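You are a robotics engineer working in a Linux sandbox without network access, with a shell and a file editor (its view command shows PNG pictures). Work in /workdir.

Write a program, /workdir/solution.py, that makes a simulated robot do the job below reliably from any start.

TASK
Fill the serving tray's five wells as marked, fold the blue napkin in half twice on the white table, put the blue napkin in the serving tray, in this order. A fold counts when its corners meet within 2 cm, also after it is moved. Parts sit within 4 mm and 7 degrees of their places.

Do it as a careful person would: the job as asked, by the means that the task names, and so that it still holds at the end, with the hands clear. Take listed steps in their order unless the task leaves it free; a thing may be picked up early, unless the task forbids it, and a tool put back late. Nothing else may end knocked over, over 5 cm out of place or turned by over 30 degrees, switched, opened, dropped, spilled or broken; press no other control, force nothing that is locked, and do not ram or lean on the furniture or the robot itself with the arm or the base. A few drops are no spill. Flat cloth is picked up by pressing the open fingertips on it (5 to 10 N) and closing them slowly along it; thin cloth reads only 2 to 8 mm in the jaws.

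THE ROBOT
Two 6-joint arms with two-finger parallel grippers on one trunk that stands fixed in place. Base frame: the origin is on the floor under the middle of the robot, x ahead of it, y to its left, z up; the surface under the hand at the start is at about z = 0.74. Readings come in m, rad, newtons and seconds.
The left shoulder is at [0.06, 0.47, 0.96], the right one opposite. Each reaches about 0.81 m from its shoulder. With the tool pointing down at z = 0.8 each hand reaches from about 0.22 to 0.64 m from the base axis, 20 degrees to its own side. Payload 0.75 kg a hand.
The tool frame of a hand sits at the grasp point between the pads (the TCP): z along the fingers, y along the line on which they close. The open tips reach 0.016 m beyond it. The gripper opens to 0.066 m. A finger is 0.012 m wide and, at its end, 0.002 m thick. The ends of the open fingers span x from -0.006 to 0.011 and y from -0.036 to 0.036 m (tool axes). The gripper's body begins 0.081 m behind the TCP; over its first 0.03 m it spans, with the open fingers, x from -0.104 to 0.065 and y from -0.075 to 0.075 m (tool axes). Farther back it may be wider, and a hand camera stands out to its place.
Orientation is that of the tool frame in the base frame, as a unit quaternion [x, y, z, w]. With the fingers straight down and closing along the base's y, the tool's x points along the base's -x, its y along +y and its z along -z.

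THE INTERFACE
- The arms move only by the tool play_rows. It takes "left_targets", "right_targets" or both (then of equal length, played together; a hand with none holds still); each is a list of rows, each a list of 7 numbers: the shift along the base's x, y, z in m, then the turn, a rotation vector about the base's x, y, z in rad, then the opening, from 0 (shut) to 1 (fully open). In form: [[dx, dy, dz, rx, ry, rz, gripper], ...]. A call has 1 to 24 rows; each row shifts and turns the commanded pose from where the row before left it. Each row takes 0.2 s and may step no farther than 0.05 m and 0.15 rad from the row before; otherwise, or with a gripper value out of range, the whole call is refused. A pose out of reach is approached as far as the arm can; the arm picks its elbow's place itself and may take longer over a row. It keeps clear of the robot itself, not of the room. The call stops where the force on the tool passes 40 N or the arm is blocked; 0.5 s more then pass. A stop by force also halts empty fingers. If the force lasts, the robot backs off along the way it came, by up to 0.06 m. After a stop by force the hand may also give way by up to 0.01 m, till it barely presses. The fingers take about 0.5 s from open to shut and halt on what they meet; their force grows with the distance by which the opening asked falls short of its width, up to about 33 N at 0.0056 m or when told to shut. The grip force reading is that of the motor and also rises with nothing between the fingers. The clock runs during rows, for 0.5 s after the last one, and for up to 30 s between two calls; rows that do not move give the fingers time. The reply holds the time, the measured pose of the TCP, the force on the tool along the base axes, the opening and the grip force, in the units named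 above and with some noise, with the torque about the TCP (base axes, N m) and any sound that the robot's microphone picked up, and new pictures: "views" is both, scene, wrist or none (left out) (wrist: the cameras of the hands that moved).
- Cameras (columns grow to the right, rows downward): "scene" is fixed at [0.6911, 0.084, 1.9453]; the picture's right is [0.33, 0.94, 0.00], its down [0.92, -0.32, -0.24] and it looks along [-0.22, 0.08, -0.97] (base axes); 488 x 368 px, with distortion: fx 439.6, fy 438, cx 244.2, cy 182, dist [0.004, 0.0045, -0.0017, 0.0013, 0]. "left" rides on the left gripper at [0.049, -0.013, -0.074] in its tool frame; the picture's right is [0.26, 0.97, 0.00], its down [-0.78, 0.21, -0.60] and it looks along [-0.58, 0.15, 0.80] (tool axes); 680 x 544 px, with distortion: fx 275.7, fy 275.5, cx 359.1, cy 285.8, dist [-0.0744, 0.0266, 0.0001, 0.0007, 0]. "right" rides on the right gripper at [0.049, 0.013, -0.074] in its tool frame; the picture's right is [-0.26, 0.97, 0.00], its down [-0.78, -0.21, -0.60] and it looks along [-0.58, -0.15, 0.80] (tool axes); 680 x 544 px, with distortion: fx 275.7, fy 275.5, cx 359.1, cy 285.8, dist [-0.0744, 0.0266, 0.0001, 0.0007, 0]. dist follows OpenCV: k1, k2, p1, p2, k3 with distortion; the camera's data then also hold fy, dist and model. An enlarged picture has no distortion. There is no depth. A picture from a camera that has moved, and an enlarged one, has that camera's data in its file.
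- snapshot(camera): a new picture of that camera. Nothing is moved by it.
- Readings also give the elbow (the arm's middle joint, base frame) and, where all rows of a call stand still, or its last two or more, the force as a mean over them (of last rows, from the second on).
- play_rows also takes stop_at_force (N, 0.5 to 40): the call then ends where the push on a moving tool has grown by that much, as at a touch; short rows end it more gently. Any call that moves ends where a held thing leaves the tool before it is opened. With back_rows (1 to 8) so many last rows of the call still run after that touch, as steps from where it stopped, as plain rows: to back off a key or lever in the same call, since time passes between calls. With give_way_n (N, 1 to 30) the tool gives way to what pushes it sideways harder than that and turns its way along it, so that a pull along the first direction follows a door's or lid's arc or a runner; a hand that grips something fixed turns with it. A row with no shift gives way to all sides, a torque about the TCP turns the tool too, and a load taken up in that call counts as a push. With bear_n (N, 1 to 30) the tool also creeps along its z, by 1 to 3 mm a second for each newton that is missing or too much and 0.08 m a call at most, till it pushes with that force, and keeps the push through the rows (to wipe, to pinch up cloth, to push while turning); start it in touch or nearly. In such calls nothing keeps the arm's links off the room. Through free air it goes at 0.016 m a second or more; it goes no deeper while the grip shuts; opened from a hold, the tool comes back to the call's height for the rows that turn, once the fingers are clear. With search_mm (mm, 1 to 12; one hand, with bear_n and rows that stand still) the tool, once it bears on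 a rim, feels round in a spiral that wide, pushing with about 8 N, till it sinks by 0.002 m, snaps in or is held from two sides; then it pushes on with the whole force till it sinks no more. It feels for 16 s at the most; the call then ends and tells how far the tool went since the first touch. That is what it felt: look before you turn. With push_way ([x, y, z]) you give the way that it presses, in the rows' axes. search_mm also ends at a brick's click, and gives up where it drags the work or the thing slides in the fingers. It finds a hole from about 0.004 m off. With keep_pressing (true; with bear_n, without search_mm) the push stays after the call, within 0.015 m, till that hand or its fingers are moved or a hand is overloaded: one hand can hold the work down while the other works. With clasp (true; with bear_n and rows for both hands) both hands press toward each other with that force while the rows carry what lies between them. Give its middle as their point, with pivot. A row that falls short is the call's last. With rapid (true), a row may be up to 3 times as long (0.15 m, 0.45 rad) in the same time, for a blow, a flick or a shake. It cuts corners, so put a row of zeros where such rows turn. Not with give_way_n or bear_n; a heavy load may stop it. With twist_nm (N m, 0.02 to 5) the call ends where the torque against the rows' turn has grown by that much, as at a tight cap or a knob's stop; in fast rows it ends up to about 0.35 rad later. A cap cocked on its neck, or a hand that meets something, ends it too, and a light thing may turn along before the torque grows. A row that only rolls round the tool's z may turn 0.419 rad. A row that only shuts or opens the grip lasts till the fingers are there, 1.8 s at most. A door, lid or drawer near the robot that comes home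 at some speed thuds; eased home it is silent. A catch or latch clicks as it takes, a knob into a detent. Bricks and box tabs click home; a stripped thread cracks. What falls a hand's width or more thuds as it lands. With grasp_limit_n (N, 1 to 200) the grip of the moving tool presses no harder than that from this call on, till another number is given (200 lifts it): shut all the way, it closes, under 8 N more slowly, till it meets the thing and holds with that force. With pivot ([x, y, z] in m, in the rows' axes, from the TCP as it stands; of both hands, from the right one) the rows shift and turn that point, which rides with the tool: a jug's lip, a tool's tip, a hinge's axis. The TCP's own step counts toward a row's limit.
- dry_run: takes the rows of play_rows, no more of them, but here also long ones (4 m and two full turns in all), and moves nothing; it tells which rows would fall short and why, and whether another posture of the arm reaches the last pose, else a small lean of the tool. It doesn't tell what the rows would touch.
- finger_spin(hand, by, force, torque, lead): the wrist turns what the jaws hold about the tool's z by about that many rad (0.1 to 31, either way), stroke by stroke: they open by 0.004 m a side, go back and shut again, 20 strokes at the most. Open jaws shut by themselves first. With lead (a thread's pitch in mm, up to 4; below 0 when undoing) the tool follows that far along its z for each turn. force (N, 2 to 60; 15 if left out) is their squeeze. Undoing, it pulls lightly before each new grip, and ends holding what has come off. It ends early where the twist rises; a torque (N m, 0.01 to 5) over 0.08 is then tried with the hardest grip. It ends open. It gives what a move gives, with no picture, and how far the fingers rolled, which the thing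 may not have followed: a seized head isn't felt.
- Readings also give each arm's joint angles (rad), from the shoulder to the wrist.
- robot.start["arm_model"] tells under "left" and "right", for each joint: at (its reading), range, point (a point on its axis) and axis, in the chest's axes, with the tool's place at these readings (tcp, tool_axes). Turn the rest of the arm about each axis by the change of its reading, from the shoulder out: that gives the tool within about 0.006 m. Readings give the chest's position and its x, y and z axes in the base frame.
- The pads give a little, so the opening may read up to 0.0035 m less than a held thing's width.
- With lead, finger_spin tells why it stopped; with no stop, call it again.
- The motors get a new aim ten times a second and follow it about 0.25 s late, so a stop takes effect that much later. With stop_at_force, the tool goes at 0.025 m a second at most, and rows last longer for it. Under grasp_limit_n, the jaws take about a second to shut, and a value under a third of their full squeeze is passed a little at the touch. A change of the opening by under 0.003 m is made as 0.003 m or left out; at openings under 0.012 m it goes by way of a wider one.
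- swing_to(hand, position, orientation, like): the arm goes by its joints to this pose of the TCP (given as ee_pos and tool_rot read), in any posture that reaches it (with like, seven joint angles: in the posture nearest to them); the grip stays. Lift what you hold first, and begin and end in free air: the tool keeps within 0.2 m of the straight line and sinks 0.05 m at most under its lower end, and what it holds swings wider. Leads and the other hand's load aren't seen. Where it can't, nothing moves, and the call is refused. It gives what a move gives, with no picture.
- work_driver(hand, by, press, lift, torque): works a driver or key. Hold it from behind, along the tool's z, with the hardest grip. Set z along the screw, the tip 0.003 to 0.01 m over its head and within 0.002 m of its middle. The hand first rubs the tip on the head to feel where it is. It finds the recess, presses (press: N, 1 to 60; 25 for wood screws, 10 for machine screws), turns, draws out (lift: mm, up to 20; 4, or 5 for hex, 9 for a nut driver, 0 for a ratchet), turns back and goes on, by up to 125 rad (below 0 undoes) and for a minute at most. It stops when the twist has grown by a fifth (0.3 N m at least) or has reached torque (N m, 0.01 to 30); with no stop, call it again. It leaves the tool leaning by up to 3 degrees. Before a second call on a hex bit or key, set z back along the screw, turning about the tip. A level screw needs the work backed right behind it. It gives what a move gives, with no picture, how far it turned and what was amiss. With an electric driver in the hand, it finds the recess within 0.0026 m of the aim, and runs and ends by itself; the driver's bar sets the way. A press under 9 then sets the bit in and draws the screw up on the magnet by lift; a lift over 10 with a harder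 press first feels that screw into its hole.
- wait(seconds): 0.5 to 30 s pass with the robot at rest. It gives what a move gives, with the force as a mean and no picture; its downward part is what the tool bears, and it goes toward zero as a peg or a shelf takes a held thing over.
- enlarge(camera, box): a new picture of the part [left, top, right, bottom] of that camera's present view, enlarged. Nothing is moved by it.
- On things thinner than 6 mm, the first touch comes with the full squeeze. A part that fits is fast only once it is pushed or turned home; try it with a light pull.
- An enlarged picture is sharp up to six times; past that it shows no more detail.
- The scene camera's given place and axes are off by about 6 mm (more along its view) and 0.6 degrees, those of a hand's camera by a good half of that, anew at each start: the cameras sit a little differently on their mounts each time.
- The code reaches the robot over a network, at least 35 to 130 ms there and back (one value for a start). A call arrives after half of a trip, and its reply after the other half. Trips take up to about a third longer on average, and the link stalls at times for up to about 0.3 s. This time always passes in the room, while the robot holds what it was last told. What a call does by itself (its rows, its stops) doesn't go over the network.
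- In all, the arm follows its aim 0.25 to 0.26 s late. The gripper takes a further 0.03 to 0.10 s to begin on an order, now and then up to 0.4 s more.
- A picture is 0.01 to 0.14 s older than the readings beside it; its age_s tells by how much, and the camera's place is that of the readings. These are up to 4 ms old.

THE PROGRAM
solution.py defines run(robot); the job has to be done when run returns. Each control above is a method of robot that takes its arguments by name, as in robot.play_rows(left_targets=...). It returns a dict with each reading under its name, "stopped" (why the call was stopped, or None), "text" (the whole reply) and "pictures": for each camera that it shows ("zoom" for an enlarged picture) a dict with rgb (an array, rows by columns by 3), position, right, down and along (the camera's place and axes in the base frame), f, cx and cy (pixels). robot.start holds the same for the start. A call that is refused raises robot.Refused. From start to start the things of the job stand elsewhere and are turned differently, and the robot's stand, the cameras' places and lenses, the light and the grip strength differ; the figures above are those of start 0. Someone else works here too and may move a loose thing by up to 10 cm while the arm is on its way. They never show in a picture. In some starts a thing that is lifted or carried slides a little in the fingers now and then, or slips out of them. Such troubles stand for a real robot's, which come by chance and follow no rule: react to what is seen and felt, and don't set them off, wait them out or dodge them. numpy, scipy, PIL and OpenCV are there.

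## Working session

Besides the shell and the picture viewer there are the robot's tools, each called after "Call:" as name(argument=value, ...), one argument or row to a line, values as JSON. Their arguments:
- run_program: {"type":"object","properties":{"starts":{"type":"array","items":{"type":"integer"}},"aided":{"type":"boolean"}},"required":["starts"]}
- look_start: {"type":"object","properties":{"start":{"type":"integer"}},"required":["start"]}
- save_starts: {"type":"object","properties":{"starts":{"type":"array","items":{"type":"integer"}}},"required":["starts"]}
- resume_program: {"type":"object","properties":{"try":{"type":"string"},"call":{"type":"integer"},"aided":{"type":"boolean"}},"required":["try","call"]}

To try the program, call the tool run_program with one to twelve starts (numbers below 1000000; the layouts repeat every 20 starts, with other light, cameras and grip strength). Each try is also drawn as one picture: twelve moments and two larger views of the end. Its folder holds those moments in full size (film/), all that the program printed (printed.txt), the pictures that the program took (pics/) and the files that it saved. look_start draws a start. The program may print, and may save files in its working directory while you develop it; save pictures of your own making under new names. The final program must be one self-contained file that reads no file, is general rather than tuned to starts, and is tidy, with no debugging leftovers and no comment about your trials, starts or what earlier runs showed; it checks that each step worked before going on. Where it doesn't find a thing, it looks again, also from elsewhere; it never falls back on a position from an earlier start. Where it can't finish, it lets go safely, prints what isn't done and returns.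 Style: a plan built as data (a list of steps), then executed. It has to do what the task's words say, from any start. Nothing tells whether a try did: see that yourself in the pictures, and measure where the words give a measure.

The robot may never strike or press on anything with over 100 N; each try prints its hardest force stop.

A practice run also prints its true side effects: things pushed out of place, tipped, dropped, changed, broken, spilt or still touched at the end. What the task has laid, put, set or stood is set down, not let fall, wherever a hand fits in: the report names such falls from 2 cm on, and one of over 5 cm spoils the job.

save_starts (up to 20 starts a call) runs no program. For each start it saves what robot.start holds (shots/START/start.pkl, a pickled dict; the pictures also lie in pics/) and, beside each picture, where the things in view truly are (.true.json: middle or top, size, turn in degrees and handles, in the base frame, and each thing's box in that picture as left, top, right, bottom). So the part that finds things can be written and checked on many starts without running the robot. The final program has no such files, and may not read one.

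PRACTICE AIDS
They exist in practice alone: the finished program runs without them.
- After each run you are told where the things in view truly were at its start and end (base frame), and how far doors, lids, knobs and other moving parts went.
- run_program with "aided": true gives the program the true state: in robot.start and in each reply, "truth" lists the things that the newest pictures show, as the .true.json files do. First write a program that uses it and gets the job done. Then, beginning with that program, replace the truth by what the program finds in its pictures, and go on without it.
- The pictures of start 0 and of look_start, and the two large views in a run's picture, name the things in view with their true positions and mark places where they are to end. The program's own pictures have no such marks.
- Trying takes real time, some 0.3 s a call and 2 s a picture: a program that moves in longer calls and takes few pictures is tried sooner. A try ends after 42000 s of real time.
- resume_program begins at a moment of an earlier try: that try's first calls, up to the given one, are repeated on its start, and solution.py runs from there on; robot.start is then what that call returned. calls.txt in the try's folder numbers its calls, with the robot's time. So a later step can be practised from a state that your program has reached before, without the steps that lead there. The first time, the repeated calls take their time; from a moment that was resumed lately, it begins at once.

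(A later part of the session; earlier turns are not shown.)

```bash
cd /workdir && ls . src dev runs | head -150 && cat src/a_geom.py
```

```text
.:
__pycache__
dev
pics
runs
shots
solution.py
src
start0

dev:
base.py
build.sh
col.py
e.py
e1.py
e10.py
e2.py
e3.py
e3a.py
e3b.py
e4.py
e5.py
e6.py
e7.py
e8.py
e9.py
errm.py
fake.py
fing.pkl
fing.py
fing2.py
fric.py
lag.py
lag2.py
layouts.txt
lib0.py
m_left0.png
m_left1.png
m_right0.png
m_right1.png
m_scene0.png
m_scene1.png
mont.py
nip.py
o0.png
o5.png
o9.png
offl.py
old_cloth_see.py
pic.py
rec.py
recpic.py
scoop.py
sum.py
t.png
t1.py
t10.py
t11.py
t12.py
t13.py
t14.py
t2.py
t3.py
t4.py
t5.py
t6.py
t7.py
t8.py
t9.py
t_a.png
t_b.png
tile.py
trayfits.pkl
traym.py
util.py

runs:
002_start9
003_start9
004_start9
005_start0
005_start5
005_start9
006_start0
006_start5
006_start9
007_start0
007_start1
007_start10
007_start11
007_start2
007_start3
007_start4
007_start5
007_start6
007_start7
007_start8
007_start9
008_start0
008_start1
008_start10
008_start11
008_start2
008_start3
008_start4
008_start5
008_start6
008_start7
008_start8
008_start9
009_start0
010_start19
011_start19
012_start0
012_start1
012_start10
012_start11
012_start2
012_start3
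012_start4
012_start5
012_start6
012_start7
012_start8
012_start9
013_start0
013_start1
013_start10
013_start11
013_start13
013_start2
013_start3
013_start4
013_start5
013_start7
013_start8
013_start9
014_start0
014_start1
014_start10
014_start11
014_start2
014_start3
014_start4
014_start5
014_start6
014_start7
014_start8
014_start9
"""Fills the serving tray's wells, folds the napkin twice and lays it in the tray."""
import re

import cv2
import numpy as np
from scipy import ndimage
from scipy.optimize import least_squares
from scipy.spatial.transform import Rotation

HANDS = ("left", "right")
UP = np.array([0.0, 0.0, 1.0])
TABLE_Z = 0.74


# ---------------------------------------------------------------- geometry

def turn(vector):
    return Rotation.from_rotvec(vector).as_matrix()


def turn_vector(matrix):
    return Rotation.from_matrix(matrix[:3, :3]).as_rotvec()


def pose(position=(0, 0, 0), axes=None):
    result = np.eye(4)
    result[:3, 3] = position
    if axes is not None:
        result[:3, :3] = axes[:3, :3]
    return result


def inverse(frame):
    return pose(-frame[:3, :3].T @ frame[:3, 3], frame[:3, :3].T)


def apply(frame, points):
    return np.asarray(points, float) @ frame[:3, :3].T + frame[:3, 3]


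def nudged(frame, step, pivot=None):
    """The frame shifted by step[:3] and turned by step[3:] about the pivot (default: its origin)."""
    pivot = frame[:3, 3] if pivot is None else pivot
    rotation = turn(step[3:6])
    return pose(pivot + step[:3] + rotation @ (frame[:3, 3] - pivot), rotation @ frame[:3, :3])


def gap(frame, other):
    """The step that takes the frame to the other one."""
    return np.r_[other[:3, 3] - frame[:3, 3], turn_vector(other[:3, :3] @ frame[:3, :3].T)]


def unit(vectors):
    return vectors / (np.linalg.norm(vectors, axis=-1, keepdims=True) + 1e-12)


def heading(vector):
    return np.arctan2(vector[1], vector[0])


def level(angle):
    return np.array([np.cos(angle), np.sin(angle), 0.0])


def wrap(angle):
    return (angle + np.pi) % (2 * np.pi) - np.pi


def pointing_down(yaw, lean=0.0):
    """Tool axes with the hand camera facing along yaw and the fingers leaning that way."""
    return turn(UP * yaw) @ turn([0, -lean, 0]) @ np.diag([-1.0, 1.0, -1.0])


def grid(*axes):
    return np.stack(np.meshgrid(*axes, indexing="ij"), -1).reshape(-1, len(axes))


# ---------------------------------------------------------------- pictures

class View:
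    """A picture together with its lens and the place of its camera."""

    def __init__(self, picture):
        self.rgb = np.asarray(picture["rgb"], np.float32)
        self.size = np.array(self.rgb.shape[1::-1])
        axes = np.stack([picture["right"], picture["down"], picture["along"]], 1)
        self.camera = pose(picture["position"], Rotation.from_matrix(axes).as_matrix())
        self.focal = np.array([picture["f"], picture.get("fy", picture["f"])])
        self.middle = np.array([picture["cx"], picture["cy"]])
        self.dist = np.array(picture.get("dist", np.zeros(5)), float)
        self.hidden = np.zeros(self.rgb.shape[:2], np.uint8)
        self.white = np.percentile(self.rgb[::4, ::4, 1], 95)
        self._blurred = {}

    def project(self, points, camera=None):
        local = apply(inverse(self.camera if camera is None else camera), points)
        return self.pixels(local)

    def pixels(self, local):
        depth = np.maximum(local[..., 2], 0.3 * np.linalg.norm(local, axis=-1))
        x, y = local[..., 0] / depth, local[..., 1] / depth
        k1, k2, p1, p2, k3 = self.dist
        r = x * x + y * y
        gain = 1 + r * (k1 + r * (k2 + r * k3))
        bent = np.stack([x * gain + 2 * p1 * x * y + p2 * (r + 2 * x * x),
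                         y * gain + p1 * (r + 2 * y * y) + 2 * p2 * x * y], -1)
        return bent * self.focal + self.middle

    def on_plane(self, pixels, height, camera=None):
        camera = self.camera if camera is None else camera
        flat = (np.asarray(pixels, float).reshape(-1, 1, 2) - self.middle) / self.focal
        flat = cv2.undistortPoints(flat, np.eye(3), self.dist).reshape(-1, 2)
        rays = np.c_[flat, np.ones(len(flat))] @ camera[:3, :3].T
        return camera[:3, 3] + rays * ((height - camera[2, 3]) / rays[:, 2:])

    def sees(self, pixels, margin=3):
        inside = ((pixels > margin) & (pixels < self.size - 1 - margin)).all(-1)
        index = np.clip(pixels, 0, self.size - 1).astype(int)
        return inside & (self.hidden[index[..., 1], index[..., 0]] == 0)

    def colour(self, pixels, blur=0.7):
        if blur not in self._blurred:
            self._blurred[blur] = cv2.GaussianBlur(self.rgb, (0, 0), blur)
        return sample(self._blurred[blur], pixels)


def sample(image, pixels):
    """The image's values at these pixel positions, interpolated."""
    flat = np.asarray(pixels, np.float32).reshape(-1, 2)
    padded = np.pad(flat, ((0, -len(flat) % 1024 or 1024 * (len(flat) == 0)), (0, 0))).reshape(-1, 1024, 2)
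    values = cv2.remap(image, padded, None, cv2.INTER_LINEAR, borderMode=cv2.BORDER_REPLICATE)
    return values.reshape(-1, *image.shape[2:])[:len(flat)].reshape(*np.shape(pixels)[:-1], *image.shape[2:])


class Edges:
    """Points on a thing's edges, each with its direction and its look.

    A look is the change of log colour from the edge's left to its right, then the least brightness of its lighter
    side as a share of the picture's white.
    """

    def __init__(self, points=(), tangents=(), looks=()):
        self.points, self.tangents = np.reshape(points, (-1, 3)), np.reshape(tangents, (-1, 3))
        self.looks = np.reshape(looks, (-1, 4))

    def __len__(self):
        return len(self.points)

    def __add__(self, other):
        return Edges(np.r_[self.points, other.points], np.r_[self.tangents, other.tangents],
                     np.r_[self.looks, other.looks])

    def __getitem__(self, index):
        return Edges(self.points[index], self.tangents[index], self.looks[index])

    def moved(self, frame):
        return Edges(apply(frame, self.points), self.tangents @ frame[:3, :3].T, self.looks)

    @staticmethod
    def line(start, end, look, count):
        start, end = np.array(start, float), np.array(end, float)
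        shares = (np.arange(count)[:, None] + 1) / (count + 1)
        return Edges(start + shares * (end - start), [unit(end - start)] * count, [look] * count)

    @staticmethod
    def circle(middle, radius, look, count):
        angles = np.arange(count) * 2 * np.pi / count
        radial = np.stack([np.cos(angles), np.sin(angles), 0 * angles], 1)
        return Edges(middle + radius * radial, np.cross(UP, radial), [look] * count)

    def in_picture(self, view, camera):
        """Pixel positions, and the unit normals that point to each edge's right."""
        pixels = view.project(self.points, camera)
        along = unit(view.project(self.points + 1e-4 * self.tangents, camera) - pixels)
        return pixels, np.stack([-along[:, 1], along[:, 0]], 1)


def likeness(view, left, right, looks):
    """Near 1 where the colours left and right of an edge have the expected look, 0 or less where they don't."""
    seen, expected = np.log((right + 8) / (left + 8)), looks[..., :3]
    dot = np.einsum("...i,...i", seen, expected)
    power = (expected ** 2).sum(-1)
    astray = np.maximum(np.einsum("...i,...i", seen, seen) - dot ** 2 / power, 0) / power
    score = np.clip(dot / power, -0.3, 1.0) - 1.5 * np.minimum(np.sqrt(astray), 0.4) * (dot > 0)
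    light = np.maximum(left[..., 1], right[..., 1]) >= looks[..., 3] * view.white
    return np.where(light, score, np.minimum(score, 0))


def locate_edges(view, edges, camera, radius):
    """Where each edge lies in the picture, sought along its normal; also which were in view and which were found."""
    pixels, normals = edges.in_picture(view, camera)
    offsets = np.arange(-radius - 2, radius + 2.01, 0.5)
    colours = view.colour(pixels[:, None] + normals[:, None] * offsets[:, None])
    score = likeness(view, colours[:, :-8], colours[:, 8:], edges.looks[:, None])
    slope = np.maximum(((colours[:, 6:-2] - colours[:, 2:-6]) * unit(edges.looks[:, None, :3])).sum(-1), 0)
    offsets = offsets[4:-4]
    merit = np.maximum(score, 0) * np.sqrt(slope) * np.exp(-0.5 * (offsets / (radius + 1)) ** 2)
    best = merit.argmax(1)
    near = slope * (abs(offsets - offsets[best][:, None]) <= 2)
    weights = np.maximum(near - 0.6 * near.max(1, keepdims=True), 0) + 1e-9 * (offsets == offsets[best][:, None])
    shift = (weights * offsets).sum(1) / weights.sum(1)
    visible = view.sees(pixels + 3 * normals) & view.sees(pixels - 3 * normals)
    found = visible & (score[np.arange(len(best)), best] > 0.25) & (abs(shift) < radius - 0.25)
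    return pixels + normals * shift[:, None], normals, visible, found


class Fit:
    """Parameters refined till a model's edges lie on those of a picture.

    edges_at(parameters) gives the edges and camera_at(parameters) the camera's pose among them. The parameters are
    scaled so that each is expected to be about 1 or less, and are held toward zero by that much.
    """

    def __init__(self, view, edges_at, camera_at, guess, radii=(8, 5, 3, 3)):
        x = np.array(guess, float)
        for radius in radii:
            targets, normals, visible, found = locate_edges(view, edges_at(x), camera_at(x), radius)

            def misfit(y):
                return ((view.project(edges_at(y).points, camera_at(y)) - targets) * normals).sum(1)[found]

            errors = misfit(x)
            slopes = np.stack([(misfit(x + 1e-3 * row) - errors) * 1e3 for row in np.eye(len(x))], 1)
            for _ in range(4):
                weights = 1 / (1 + (errors / (0.25 * radius)) ** 2) / 1.5 ** 2
                normal = slopes.T @ (slopes * weights[:, None]) + np.eye(len(x))
                x -= np.linalg.solve(normal, slopes.T @ (weights * errors) + x)
                errors = misfit(x)
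        self.x, self.covariance = x, np.linalg.inv(normal)
        self.count = int((abs(errors) < 1.2).sum())
        self.share = self.count / max(visible.sum(), 1)


def best_camera(view, edges, camera, pivot, steps, width):
    """Of the camera's poses after these steps about the pivot, the one under which the edges match best."""
    edges = edges[view.sees(view.project(edges.points, camera), -20)]
    if len(edges) < 10:
        return camera
    edges = edges[::len(edges) // 200 + 1]
    _, normals = edges.in_picture(view, camera)
    scores = []
    for chunk in np.array_split(steps, len(steps) // 400 + 1):
        turns = Rotation.from_rotvec(chunk[:, 3:]).as_matrix()
        places = pivot + chunk[:, :3] + turns @ (camera[:3, 3] - pivot)
        pixels = view.pixels((edges.points - places[:, None]) @ (turns @ camera[:3, :3]))
        left, right = (view.colour(pixels + side * width * normals, width / 2) for side in (-1, 1))
        scores.append((likeness(view, left, right, edges.looks) * view.sees(pixels)).sum(1))
    return nudged(camera, steps[np.concatenate(scores).argmax()], pivot)
```

```bash
cd /workdir && cat src/b_arm.py
```

```text
# ---------------------------------------------------------------- the arms

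FULL_OPENING = 0.066
TIP = np.array([0.0035, 0.0, 0.016])
FINGER_OUTLINE = np.array([[0.01593, 0.01748, -0.02], [0.00856, 0.0005, 0.01757],
                           [-0.00134, 0.00007, 0.01647], [-0.02433, 0.00638, -0.048]])
FINGER_LOOK = (1.0, 0.9, 0.9, 0.0)
MOVING_JOINTS = [0, 1, 3, 4, 5, 6]
LONGEST_SPAN = 0.586


class Trouble(Exception):
    """A step did not work out."""


def finger_outlines(width):
    return [(FINGER_OUTLINE + [0, width / 2, 0]) * [1, side, 1] for side in (-1, 1)]


def finger_edges(width):
    edges = Edges()
    for outline in finger_outlines(width):
        for index, count in enumerate((14, 5, 20)):
            ends = outline[index:index + 2]
            edges += Edges.line(*(ends if outline[0, 1] > 0 else ends[::-1]), FINGER_LOOK, count)
    return edges


class Arm:
    """One arm: its kinematics, and what the pictures have shown of how its tool truly lies.

    The error of the readings is put down to offsets of the six joints, of the tool on the wrist, and of the whole arm
    in the scene camera's frame. Each fitted hand picture refines these offsets.
    """

    SPREAD = np.r_[0.012, 0.012, 0.015, 0.03, 0.025, 0.04, [0.001] * 3, 0.004, 0.004, 0.01, 0.015, 0.015, 0.002, 0.012]
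    UNEXPLAINED = np.r_[[0.001] * 3, [0.003] * 3]

    def __init__(self, name, start):
        self.name, self.hand = name, 1 if name == "right" else -1
        model = start["arm_model"][name]
        chest = pose(start["chest position"], np.array(start["chest axes"]).T)
        self.joint_points = apply(chest, np.array(model["point"])[MOVING_JOINTS])
        self.joint_axes = unit(np.array(model["axis"])[MOVING_JOINTS] @ chest[:3, :3].T)
        self.rest_angles = np.array(model["at"])[MOVING_JOINTS]
        self.limits = np.array(model["range"])[MOVING_JOINTS]
        self.rest_tool = chest @ pose(model["tcp"], Rotation.from_matrix(np.array(model["tool_axes"]).T).as_matrix())
        self.shoulder = self.joint_points[1]
        self.wrist = apply(inverse(self.rest_tool), self.joint_points[4])
        self.offsets = np.zeros(len(self.SPREAD))
        self.covariance = np.diag(self.SPREAD ** 2)
        self.extra = np.zeros(6)
        self.read(start)
        self.aim, self.opening = self.reading, min(self.width, FULL_OPENING)
        self.mount = inverse(self.reading) @ View(start["pictures"][name]).camera
        self.mount_share = 0.5

    def read(self, reply):
        name = self.name
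        self.reading = pose(reply[name + "_ee_pos"], Rotation.from_quat(reply[name + "_tool_rot"]).as_matrix())
        self.angles = np.array(reply[name + "_joint angles"])[MOVING_JOINTS]
        self.width = reply[name + "_width"]
        self.force = np.array(reply.get(name + "_mean force", reply[name + "_contact_force"]))
        self.torque = np.array(reply[name + "_wrist_torque"])

    def rows(self, plan):
        """The rows of play_rows for a list of readings with their openings; too long a step is made up later."""
        rows, aim = [], self.aim
        for reading, width in plan:
            step = gap(aim, reading)
            step /= max(1.0, np.linalg.norm(step[:3]) / 0.0495, np.linalg.norm(step[3:]) / 0.148)
            rows.append([*step.tolist(), float(np.clip(width / FULL_OPENING, 0, 1))])
            aim = nudged(aim, step)
        return rows

    def kinematics(self, angles):
        """The tool's pose at these joint angles, and how it moves with each of them."""
        frame, axes, points = np.eye(4), [], []
        for axis, point, change in zip(self.joint_axes, self.joint_points, angles - self.rest_angles):
            axes.append(frame[:3, :3] @ axis)
            points.append(apply(frame, point))
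            rotation = cv2.Rodrigues(axis * change)[0]
            frame = frame @ pose(point - rotation @ point, rotation)
        tool = frame @ self.rest_tool
        return tool, np.r_[np.cross(axes, tool[:3, 3] - points).T, np.transpose(axes)]

    def angles_for(self, tool, wrist=None):
        """The joint angles that give this pose, with the elbow up and the wrist bent down (1), up (-1) or as it is."""
        reach = apply(tool, self.wrist) - self.shoulder
        rest_reach = self.joint_points[4] - self.shoulder
        swing = wrap(heading(reach) - heading(rest_reach)) * self.joint_axes[0, 2]
        angles = np.r_[self.rest_angles[0] + swing, 0.3, 1.6, 0.0, 1.2, 0.0]
        angles[5] = turn_vector(tool[:3, :3] @ self.kinematics(angles)[0][:3, :3].T) @ self.kinematics(angles)[1][3:, 5]
        for _ in range(14):
            reached, slopes = self.kinematics(angles)
            step = np.linalg.solve(slopes.T @ slopes + 1e-5 * np.eye(6), slopes.T @ gap(reached, tool))
            angles = angles + step / max(1.0, 2.5 * abs(step).max())
            if abs(step).max() < 1e-3:
                break
        if angles[4] * (wrist or self.angles[4]) < 0:
            angles[3:] = angles[3:] * [1, -1, 1] + [np.pi, 0, np.pi]
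        return np.r_[angles[:3], wrap(angles[3:])]

    def span(self, tool):
        """How far the arm is stretched; a wrist below the shoulder counts for more, as the shoulder nears its stop."""
        reach = apply(tool, self.wrist) - self.shoulder - self.shift
        return np.linalg.norm(reach) + 0.28 * max(0.0, -reach[2])

    @property
    def shift(self):
        """Where the base's origin lies by the scene camera's reckoning."""
        return self.offsets[12:15]

    def bearing(self, point):
        return heading(point - self.shoulder)

    def reaches(self, tool, spare=0.0):
        if self.span(tool) > LONGEST_SPAN - spare:
            return False
        angles = self.angles_for(tool)
        return bool((angles > self.limits[:, 0] + 0.12).all() and (angles < self.limits[:, 1] - 0.12).all())

    def leaning(self, tool, axis=None, spare=0.0):
        """This pose, leant about the fingertips (and about the axis, if given) just enough to be in reach."""
        tip = apply(tool, TIP)
        axis = np.cross(UP, level(self.bearing(tip))) if axis is None else axis
        options = [nudged(tool, np.r_[0, 0, 0, axis * angle * way], tip)
                   for angle in np.arange(0, 1.0, 0.01) for way in (1, -1)]
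        fitting = [option for option in options if self.span(option) <= LONGEST_SPAN - spare]
        return fitting[0] if fitting else min(options, key=self.span)

    def effects(self, reading, angles):
        """How each of the offsets shifts and turns the tool."""
        axes = np.kron(np.eye(2), reading[:3, :3])
        about_up = np.r_[np.cross(UP, reading[:3, 3] - [0.5, 0.1, 0]), UP]
        return np.c_[self.kinematics(angles)[1], axes, np.eye(6)[:, :3], about_up]

    @property
    def tool(self):
        """Where the tool truly is."""
        return nudged(self.reading, self.effects(self.reading, self.angles) @ self.offsets + self.extra)

    def reading_for(self, tool, wrist=None):
        """The reading at which the tool truly has this pose."""
        error = self.effects(tool, self.angles_for(tool, wrist)) @ self.offsets + self.extra
        return nudged(tool, -error)

    def run_up(self, reading):
        """A pose just short of this one for every joint; coming from there, friction holds the arm back alike."""
        slopes = self.kinematics(self.angles_for(reading))[1]
        sideways = -np.sign(slopes[:3, 0] @ slopes[:3, 3])
        return nudged(reading, -slopes @ np.radians([0.9, 2.2, -1.5, 2.0 * sideways, -2.2, 2.0]))

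    def find_mount(self, view):
        """Finds where the hand camera sits on the tool from the outline of the fingers."""
        edges = finger_edges(self.width)
        across, along = np.arange(-0.010, 0.0101, 0.0014), np.arange(-0.018, 0.0181, 0.003)
        shifts = grid(across, across, along) @ self.mount[:3, :3].T
        rough = best_camera(view, edges, self.mount, np.zeros(3), np.c_[shifts, 0 * shifts], 4)
        spread = np.r_[[0.006] * 3, [0.005] * 3]
        fit = Fit(view, lambda x: edges, lambda x: nudged(self.mount, x * spread), gap(self.mount, rough) / spread)
        if fit.share > self.mount_share and fit.count > 40:
            self.mount, self.mount_share = nudged(self.mount, fit.x * spread), fit.share

    def view(self, picture):
        """A hand picture with the camera's true pose as far as known, and the fingers marked as hiding the rest."""
        view = View(picture)
        if self.mount_share < 0.75 and self.width > 0.06:
            self.find_mount(view)
        view.camera = self.tool @ self.mount
        for back, tip, far_tip, root in finger_outlines(self.width):
            outline = np.r_[np.linspace(tip + 1.8 * (back - tip), tip, 8),
                            np.linspace(far_tip, far_tip + 1.3 * (root - far_tip), 8)]
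            pixels = view.project(outline, self.mount)
            border = view.size[0] * (tip[1] > 0)
            rest = [[pixels[-1, 0], 2 * view.size[1]], [border, 2 * view.size[1]], [border, pixels[0, 1]]]
            cv2.fillPoly(view.hidden, [np.r_[pixels, rest].astype(np.int32)], 1)
        view.hidden = cv2.dilate(view.hidden, np.ones((5, 5)))
        return view

    def take_bearings(self, view, edges_from, least=50):
        """Refines the offsets from known edges in a hand picture; edges_from(eye) gives those seen from there."""
        effects = self.effects(self.reading, self.angles)
        root = np.linalg.cholesky(self.covariance)
        steps = np.c_[effects @ root, np.diag(self.UNEXPLAINED)]
        expected = effects @ self.offsets
        tool = nudged(self.reading, expected)
        camera, guess = tool @ self.mount, np.zeros(steps.shape[1])
        edges = edges_from(camera[:3, 3])
        doubt = np.linalg.norm(steps, axis=1)
        if doubt[3:].max() > 0.012 or doubt[:3].max() > 0.004:
            shifts, turns = np.arange(-0.036, 0.0361, 0.006), np.arange(-0.12, 0.121, 0.03)
            rough = best_camera(view, edges, camera, tool[:3, 3], grid(shifts, shifts, [0], [0], [0], turns), 5)
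            shifts, turns = np.array([-0.005, 0, 0.005]), np.arange(-0.03, 0.031, 0.015)
            rough = best_camera(view, edges, rough, tool[:3, 3], grid(shifts, shifts, shifts, turns, turns, turns), 3)
            guess = np.linalg.pinv(steps) @ gap(tool, rough @ inverse(self.mount))
        fit = Fit(view, lambda x: edges, lambda x: nudged(self.reading, expected + steps @ x) @ self.mount, guess)
        note("bearings", self.name, fit.count, round(fit.share, 2), round(np.linalg.norm(fit.x), 1), 1e3 * (steps @ fit.x))
        if fit.count < least or fit.share < 0.6 or np.linalg.norm(fit.x) > 6:
            return False
        size = len(self.offsets)
        self.offsets = self.offsets + root @ fit.x[:size]
        self.covariance = root @ fit.covariance[:size, :size] @ root.T + np.diag((0.01 * self.SPREAD) ** 2)
        self.extra = self.UNEXPLAINED * fit.x[size:]
        view.camera = self.tool @ self.mount
        return True


def between(start, end, share):
    return nudged(start, share * gap(start, end))


def straight(start, end, step):
    """Poses from after start up to end, no farther apart than step."""
    way = gap(start, end)
    count = int(max(1, np.ceil(np.linalg.norm(way[:3]) / step), np.ceil(np.linalg.norm(way[3:]) / 0.14)))
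    return [nudged(start, way * (index + 1) / count) for index in range(count)]


def raised(tool, height):
    return pose(tool[:3, 3] + UP * height, tool)


def tip_at(point, axes):
    """The tool pose that puts the middle between the fingertips at this point."""
    return pose(point - axes[:3, :3] @ TIP, axes)


class Body:
    """The robot: moves its arms to true poses and takes its pictures."""

    def __init__(self, robot):
        self.robot = robot
        self.arms = {name: Arm(name, robot.start) for name in HANDS}
        self.left, self.right = self.arms["left"], self.arms["right"]
        self.overview = View(robot.start["pictures"]["scene"])
        self.pictures = {}
        for arm in self.arms.values():
            arm.view(robot.start["pictures"][arm.name])

    def play(self, ways, openings=None, **options):
        """Plays a list of readings for each arm, a row each; returns why the arms stopped early, if they did.

        An arm's opening is one number, reached gradually, or a list with one for each row. Where an arm falls a
        little short of a row, the remaining rows are played all the same.
        """
        count = max(len(way) for way in ways.values())
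        plans = {}
        for arm, way in ways.items():
            opening = (openings or {}).get(arm, arm.opening)
            widths = opening if np.ndim(opening) else np.linspace(arm.opening, opening, count + 1)[1:]
            plans[arm] = list(zip(way + way[-1:] * (count - len(way)), widths))
        done = 0
        while done < count:
            last = min(done + 24, count)
            rows = {arm.name + "_targets": arm.rows(plan[done:last]) for arm, plan in plans.items()}
            reply = self.robot.play_rows(**rows, **{key: value for key, value in options.items()
                                                    if last == count or key != "views"})
            short = re.search(r"out of reach.*?row (\d+)", reply["text"])
            done = done + int(short.group(1)) if short else last
            self.pictures = reply["pictures"]
            for arm in self.arms.values():
                arm.read(reply)
            trace(self, reply, plans)
            for arm, plan in plans.items():
                arm.aim, arm.opening = plan[done - 1]
                lag = np.linalg.norm(gap(arm.reading, arm.aim)[:3])
                if short and lag > 0.04:
                    arm.aim = arm.reading
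                    raise Trouble("a pose is out of the arm's reach")
                if reply["stopped"] or lag > 0.025 or "bear_n" in options or f"{arm.name} hand out of" in reply["text"]:
                    arm.aim = arm.reading
            if reply["stopped"]:
                return reply["stopped"]
        return None

    def route(self, arm, tools, step):
        """Readings that lead through these true poses; a wide turn goes the way round that the wrist allows."""
        way = [arm.aim]
        for tool in tools:
            ends = way[-1], arm.reading_for(tool)
            if np.linalg.norm(gap(*ends)[3:]) > 0.5:
                halfway = arm.kinematics(np.mean([arm.angles_for(end) for end in ends], 0))[0]
                if np.linalg.norm(gap(halfway, between(*ends, 0.5))[3:]) > 1.2:
                    way += straight(way[-1], pose(between(*ends, 0.5)[:3, 3], halfway), step)
            way += straight(way[-1], ends[1], step)
        return way[1:]

    def move(self, goals, openings=None, step=0.045, rest=0, **options):
        """Moves each arm through its true pose or list of them; the arms start together."""
        ways = {arm: self.route(arm, goal if isinstance(goal, list) else [goal], step) for arm, goal in goals.items()}
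        return self.play({arm: way + way[-1:] * rest for arm, way in ways.items()}, openings, **options)

    def swing(self, arm, tool, wrist):
        """Goes by the joints to a true pose, with the wrist bent down (1) or up (-1)."""
        reading = arm.reading_for(tool, wrist)
        reply = self.robot.swing_to(hand=arm.name, position=reading[:3, 3].tolist(),
                                    orientation=Rotation.from_matrix(reading[:3, :3]).as_quat().tolist(),
                                    like=np.insert(arm.angles_for(reading, wrist), 2, 0.0).tolist())
        self.pictures = {}
        arm.read(reply)
        arm.aim = arm.reading
        trace(self, reply, [arm])
        if reply["stopped"] or arm.angles[4] * wrist < 0:
            raise Trouble("the wrist did not turn over")

    def bend(self, arm, tool, wrist, **options):
        """Goes to a true pose with the wrist bent the other way, by rows that lead through the straight wrist."""
        ends = arm.angles_for(arm.aim), arm.angles_for(arm.reading_for(tool, wrist), wrist)
        poses = [arm.kinematics(ends[0] + share * (ends[1] - ends[0]))[0] for share in np.linspace(0, 1, 41)]
        lengths = np.array([gap(*pair) for pair in zip(poses, poses[1:])]).reshape(-1, 2, 3)
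        count = int(np.ceil(40 * (np.linalg.norm(lengths, axis=2) / [0.025, 0.12]).max()))
        way = [arm.kinematics(ends[0] + share * (ends[1] - ends[0]))[0] for share in np.linspace(0, 1, count + 1)[1:]]
        self.play({arm: way + way[-1:]}, **options)
        note("bend", np.degrees(ends[0]), np.degrees(ends[1]), np.degrees(arm.angles), count)
        return arm.angles[4] * wrist > 0

    def grip(self, openings, rows=1, **options):
        return self.play({arm: [arm.aim] * rows for arm in openings}, openings, **options)

    def settle(self, goals, via=None, openings=None, within=(0.0007, 0.006), tries=3, **options):
        """Brings the arms to their true poses despite the joints' friction, by way of the poses in via."""
        readings = {arm: arm.reading_for(goal) for arm, goal in goals.items()}
        for attempt in range(tries):
            ways = {}
            for arm, reading in readings.items():
                way = [arm.aim] + self.route(arm, (via or {}).get(arm, []) if attempt == 0 else [], 0.045)
                start = arm.run_up(reading)
                ways[arm] = way[1:] + straight(way[-1], start, 0.045) + [start, between(start, reading, 0.6), reading, reading]
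            stopped = self.play(ways, openings, **(options if tries == 1 else {}))
            if stopped:
                raise Trouble(f"an arm was stopped on its way ({stopped})")
            errors = {arm: gap(arm.reading, reading) for arm, reading in readings.items()}
            for arm in readings:
                note("settle", arm.name, 1e3 * errors[arm][:3], np.degrees(errors[arm][3:]))
                arm.aim = arm.reading
            readings = {arm: readings[arm] for arm, error in errors.items()
                        if np.linalg.norm(error[:3]) > within[0] or np.linalg.norm(error[3:]) > within[1]}
            if not readings:
                break

    def hand_view(self, arm):
        """What the hand camera shows now."""
        if arm.name not in self.pictures:
            self.pictures.update(self.robot.snapshot(camera=arm.name)["pictures"])
        return arm.view(self.pictures[arm.name])

    def scene_view(self, points=None):
        """A new picture from the scene camera, enlarged round the points if there are any."""
        if points is None:
            return View(self.robot.snapshot(camera="scene")["pictures"]["scene"])
        pixels = self.overview.project(points)
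        low = np.clip(pixels.min(0), 0, self.overview.size - 20)
        high = np.clip(pixels.max(0), low + 20, self.overview.size)
        return View(self.robot.enlarge(camera="scene", box=[int(v) for v in (*low, *high)])["pictures"]["zoom"])
```

```bash
cd /workdir && cat src/c_cloth_see.py src/z_dev.py
```

```text
# ---------------------------------------------------------------- seeing the napkin

CLOTH_Z = TABLE_Z + 0.0015
CHECK_LOOK = (0.85, 0.52, 0.17, 0.25)
CHECK_PITCH, STRIPE, CHECKS = 0.0603, 0.0133, 6
HALF_SIDE = CHECKS * CHECK_PITCH / 2
WORK_AREA = ((0.16, -0.42), (0.86, 0.62))


class Map:
    """A picture redrawn as seen from straight above, on a level plane; rows run along x and columns along y."""

    def __init__(self, view, low, high, height, cell=0.001):
        self.low, self.cell, self.height = np.array(low[:2], float), cell, height
        axes = [np.arange(a, b, cell) for a, b in zip(low[:2], high[:2])]
        self.points = grid(*axes, [height]).reshape(len(axes[0]), len(axes[1]), 3)
        pixels = view.project(self.points)
        self.seen = view.sees(pixels, 0)
        self.rgb = view.colour(pixels, 0.5) * self.seen[..., None]
        bright = self.rgb[self.seen] if self.seen.any() else np.ones((1, 3))
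        self.white = np.median(bright[bright.min(1) >= np.percentile(bright.min(1), 85)], 0)
        self.shade = self.rgb / np.maximum(self.white, 1)

    def place(self, columns_rows):
        cells = np.asarray(columns_rows, float).reshape(-1, 2)[:, ::-1]
        return np.c_[self.low + cells * self.cell, np.full(len(cells), self.height)]

    def cells(self, points):
        return ((np.asarray(points)[..., :2] - self.low) / self.cell)[..., ::-1]

    def blueness(self):
        red, _, blue = np.moveaxis(self.shade, -1, 0)
        return (blue - red) / (blue + red + 0.1)


def check_edges(plan):
    """The outlines of the napkin's dark squares."""
    dark = plan.blueness() > 0.27
    red = cv2.GaussianBlur(plan.shade[..., 0], (0, 0), 0.8)
    slope = np.stack(np.gradient(cv2.GaussianBlur(red, (0, 0), 1.2))[::-1], -1)
    edges = Edges()
    for outline in cv2.findContours(dark.astype(np.uint8), cv2.RETR_LIST, cv2.CHAIN_APPROX_NONE)[0]:
        if cv2.contourArea(outline) * plan.cell ** 2 < 4e-4:
            continue
        cells = outline[::8, 0].astype(np.float32)
        outward = unit(sample(slope, cells))
        offsets = np.arange(-4, 4.1, 0.25)
        rise = np.maximum(np.gradient(sample(red, cells[:, None] + outward[:, None] * offsets[:, None]), axis=1), 0)
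        weights = np.maximum(rise - 0.5 * rise.max(1, keepdims=True), 0) + 1e-9
        cells = cells + outward * ((weights * offsets).sum(1) / weights.sum(1))[:, None]
        across = np.c_[outward[:, ::-1], np.zeros(len(cells))]
        edges += Edges(plan.place(cells), np.cross(UP, across), [CHECK_LOOK] * len(cells))[rise.sum(1) > 0.2]
    return edges


def flat(point, yaw):
    """A frame on the table."""
    return pose([point[0], point[1], TABLE_Z], turn(UP * yaw))


def rigid_fit(points, places):
    """The level shift and turn that take the points closest to the places."""
    a, b = points - points.mean(0), places - places.mean(0)
    rotation = turn(UP * np.arctan2(np.cross(a, b)[:, 2].sum(), (a * b)[:, :2].sum()))
    return pose(places.mean(0) - rotation @ points.mean(0), rotation)


class Cloth:
    """What a picture shows of the napkin: its outline, the middles of its whole dark squares, and their edges."""

    def __init__(self, view, height=CLOTH_Z, area=WORK_AREA):
        self.plan = plan = Map(view, *area, height)
        self.blue = blue = cv2.GaussianBlur(plan.blueness(), (0, 0), 1.0) * (plan.shade[..., 2] > 0.3)
        cloth = cv2.morphologyEx((blue > 0.045).astype(np.uint8), cv2.MORPH_CLOSE, np.ones((5, 5)))
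        labels, count = ndimage.label(cv2.morphologyEx(cloth, cv2.MORPH_OPEN, np.ones((3, 3))))
        darks = ndimage.sum(blue > 0.27, labels, np.arange(count + 1))
        if darks[1:].max(initial=0) * plan.cell ** 2 < 0.003:
            raise Trouble("the napkin is not in sight")
        mask = ndimage.binary_fill_holes(labels == 1 + darks[1:].argmax())
        self.outline = plan.place(cv2.findContours(mask.astype(np.uint8), cv2.RETR_EXTERNAL, cv2.CHAIN_APPROX_NONE)[0][0])
        self.share = mask.sum() * plan.cell ** 2 / (2 * HALF_SIDE) ** 2
        self.edges = check_edges(plan)
        red = cv2.GaussianBlur(plan.shade[..., 0], (0, 0), 0.8)
        dark = mask & (red < (np.median(red[mask & (blue > 0.27)]) + np.median(red[mask & (blue < 0.2)])) / 2)
        dark = cv2.morphologyEx(dark.astype(np.uint8), cv2.MORPH_OPEN, np.ones((7, 7)))
        _, _, stats, middles = cv2.connectedComponentsWithStats(dark)
        sizes = stats[:, cv2.CC_STAT_AREA] * (plan.cell / (CHECK_PITCH - STRIPE)) ** 2
        self.squares = plan.place(middles[(sizes > 0.8) & (sizes < 1.25)])

    def box(self):
        """The frame of the smallest rectangle round the outline, turned by 45 degrees at most, and its sides."""
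        corners = cv2.boxPoints(cv2.minAreaRect(self.outline[:, :2].astype(np.float32)))
        frame = flat(corners.mean(0), wrap(4 * heading(corners[1] - corners[0])) / 4)
        return frame, np.ptp(apply(inverse(frame), self.outline), axis=0)[:2]

    def blueness_at(self, points):
        return sample(self.blue, self.plan.cells(points))


class Weave:
    """The napkin's own shape, taken while it lies open: where its threads run, in a frame at its middle."""

    def __init__(self, cloth):
        frame, _ = cloth.box()
        if len(cloth.squares) < 30:
            raise Trouble("the napkin is not seen lying open")
        local = apply(inverse(frame), cloth.squares)[:, :2]
        index = np.round((local - (local.min(0) + local.max(0)) / 2) / CHECK_PITCH - 0.5) + 0.5
        self.threads = np.c_[index * CHECK_PITCH, np.zeros(len(index))]
        for axis, way in enumerate(np.eye(3)[:2]):
            beyond = [cloth.squares[index[:, axis] * side > 2] + side * CHECK_PITCH / 2 * frame[:3, axis] for side in (-1, 1)]
            low, high = (np.median(cloth.blueness_at(points)) for points in beyond)
            self.threads += np.sign(low - high) * STRIPE / 2 * way
        self.frame = rigid_fit(self.threads, cloth.squares)
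        self.squares = apply(inverse(self.frame), cloth.squares)
        nearness = self.nearness(self.threads)
        self.weights = np.linalg.solve(nearness + 0.01 * np.eye(len(nearness)), self.squares - self.threads)

    def nearness(self, threads):
        distances = np.linalg.norm(np.reshape(threads, (-1, 1, 3)) - self.threads, axis=2)
        return np.exp(-0.5 * (distances / 0.08) ** 2)

    def at(self, along, across):
        """Where the point that far from the middle, counted along the threads, lies in the napkin's frame."""
        threads = np.stack(np.broadcast_arrays(along, across, 0.0), -1)
        return threads + (self.nearness(threads) @ self.weights).reshape(threads.shape)

    def top_layer(self, cloth, guess, uppermost):
        """The napkin's frame as it lies for the part that is uppermost (a test on thread places), from a guess."""
        own = self.squares[uppermost(self.threads)]
        for reach in (0.029, 0.015, 0.006):
            distances = np.linalg.norm(apply(guess, own)[:, None] - cloth.squares, axis=2)
            matched = distances.min(1, initial=1) < reach
            if matched.sum() < max(2, len(own) / 2):
                raise Trouble("the napkin's top layer does not lie flat")
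            guess = rigid_fit(own[matched], cloth.squares[distances.argmin(1)[matched]])
        return guess


# ---- development aids
import time, os, pickle
np.set_printoptions(precision=1, suppress=True, linewidth=200)
T0 = time.time()
CALLS = [0]
TRUTH = {}
LOG = open("log.txt", "w") if "runs" in os.getcwd() else None
def say(*a): print(*a, file=LOG, flush=True)
def note(*a): say("   ", *a)
def trace(body, reply, plans):
    odd = [l for l in reply["text"].split("\n") if not l.startswith(("left_", "right_", "chest", "t:")) and "joints allow" not in l]
    o = f'[{CALLS[0]}] t={reply["t"]:.1f} ({time.time()-T0:.0f})'
    for arm in plans: o += f' | {arm.name[0]} {1e3*arm.tool[:3,3]} F{arm.force} T{100*arm.torque} w{1e3*arm.width:.1f}'
    say(o, *odd, reply["stopped"] or "")
class Spy:
    def __init__(s, robot):
        s._r = robot; s.start = robot.start; s.Refused = robot.Refused; s.log = [("start", {}, robot.start)]; s._see(robot.start)
    def _see(s, r):
        seen = set()
        for t in r.get("truth") or []:
            if t["name"] not in seen: TRUTH[t["name"]] = t; seen.add(t["name"])
    def __getattr__(s, name):
        def call(**k):
            r = getattr(s._r, name)(**k); CALLS[0] += 1; s._see(r)
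            if LOG: pickle.dump((name, k, {a: b for a, b in r.items() if a != "pictures"}), open("calls.pkl", "ab"))
            return r
        return call
def nap(tag=""):
    t = TRUTH.get("blue napkin")
    if t is None: return
    c = np.array(t["own_corners"]); d = lambda i, j: round(1e3 * np.linalg.norm(c[i] - c[j]))
    say("    NAPKIN", tag, (1e3 * c).round().astype(int).tolist(), t["top_z"], t["lies_open"], "d03 d12 d01 d23 d02 d13", d(0, 3), d(1, 2), d(0, 1), d(2, 3), d(0, 2), d(1, 3)); return c
def start_number():
    import re
    return int(re.search(r"start(\d+)", os.getcwd()).group(1))
```

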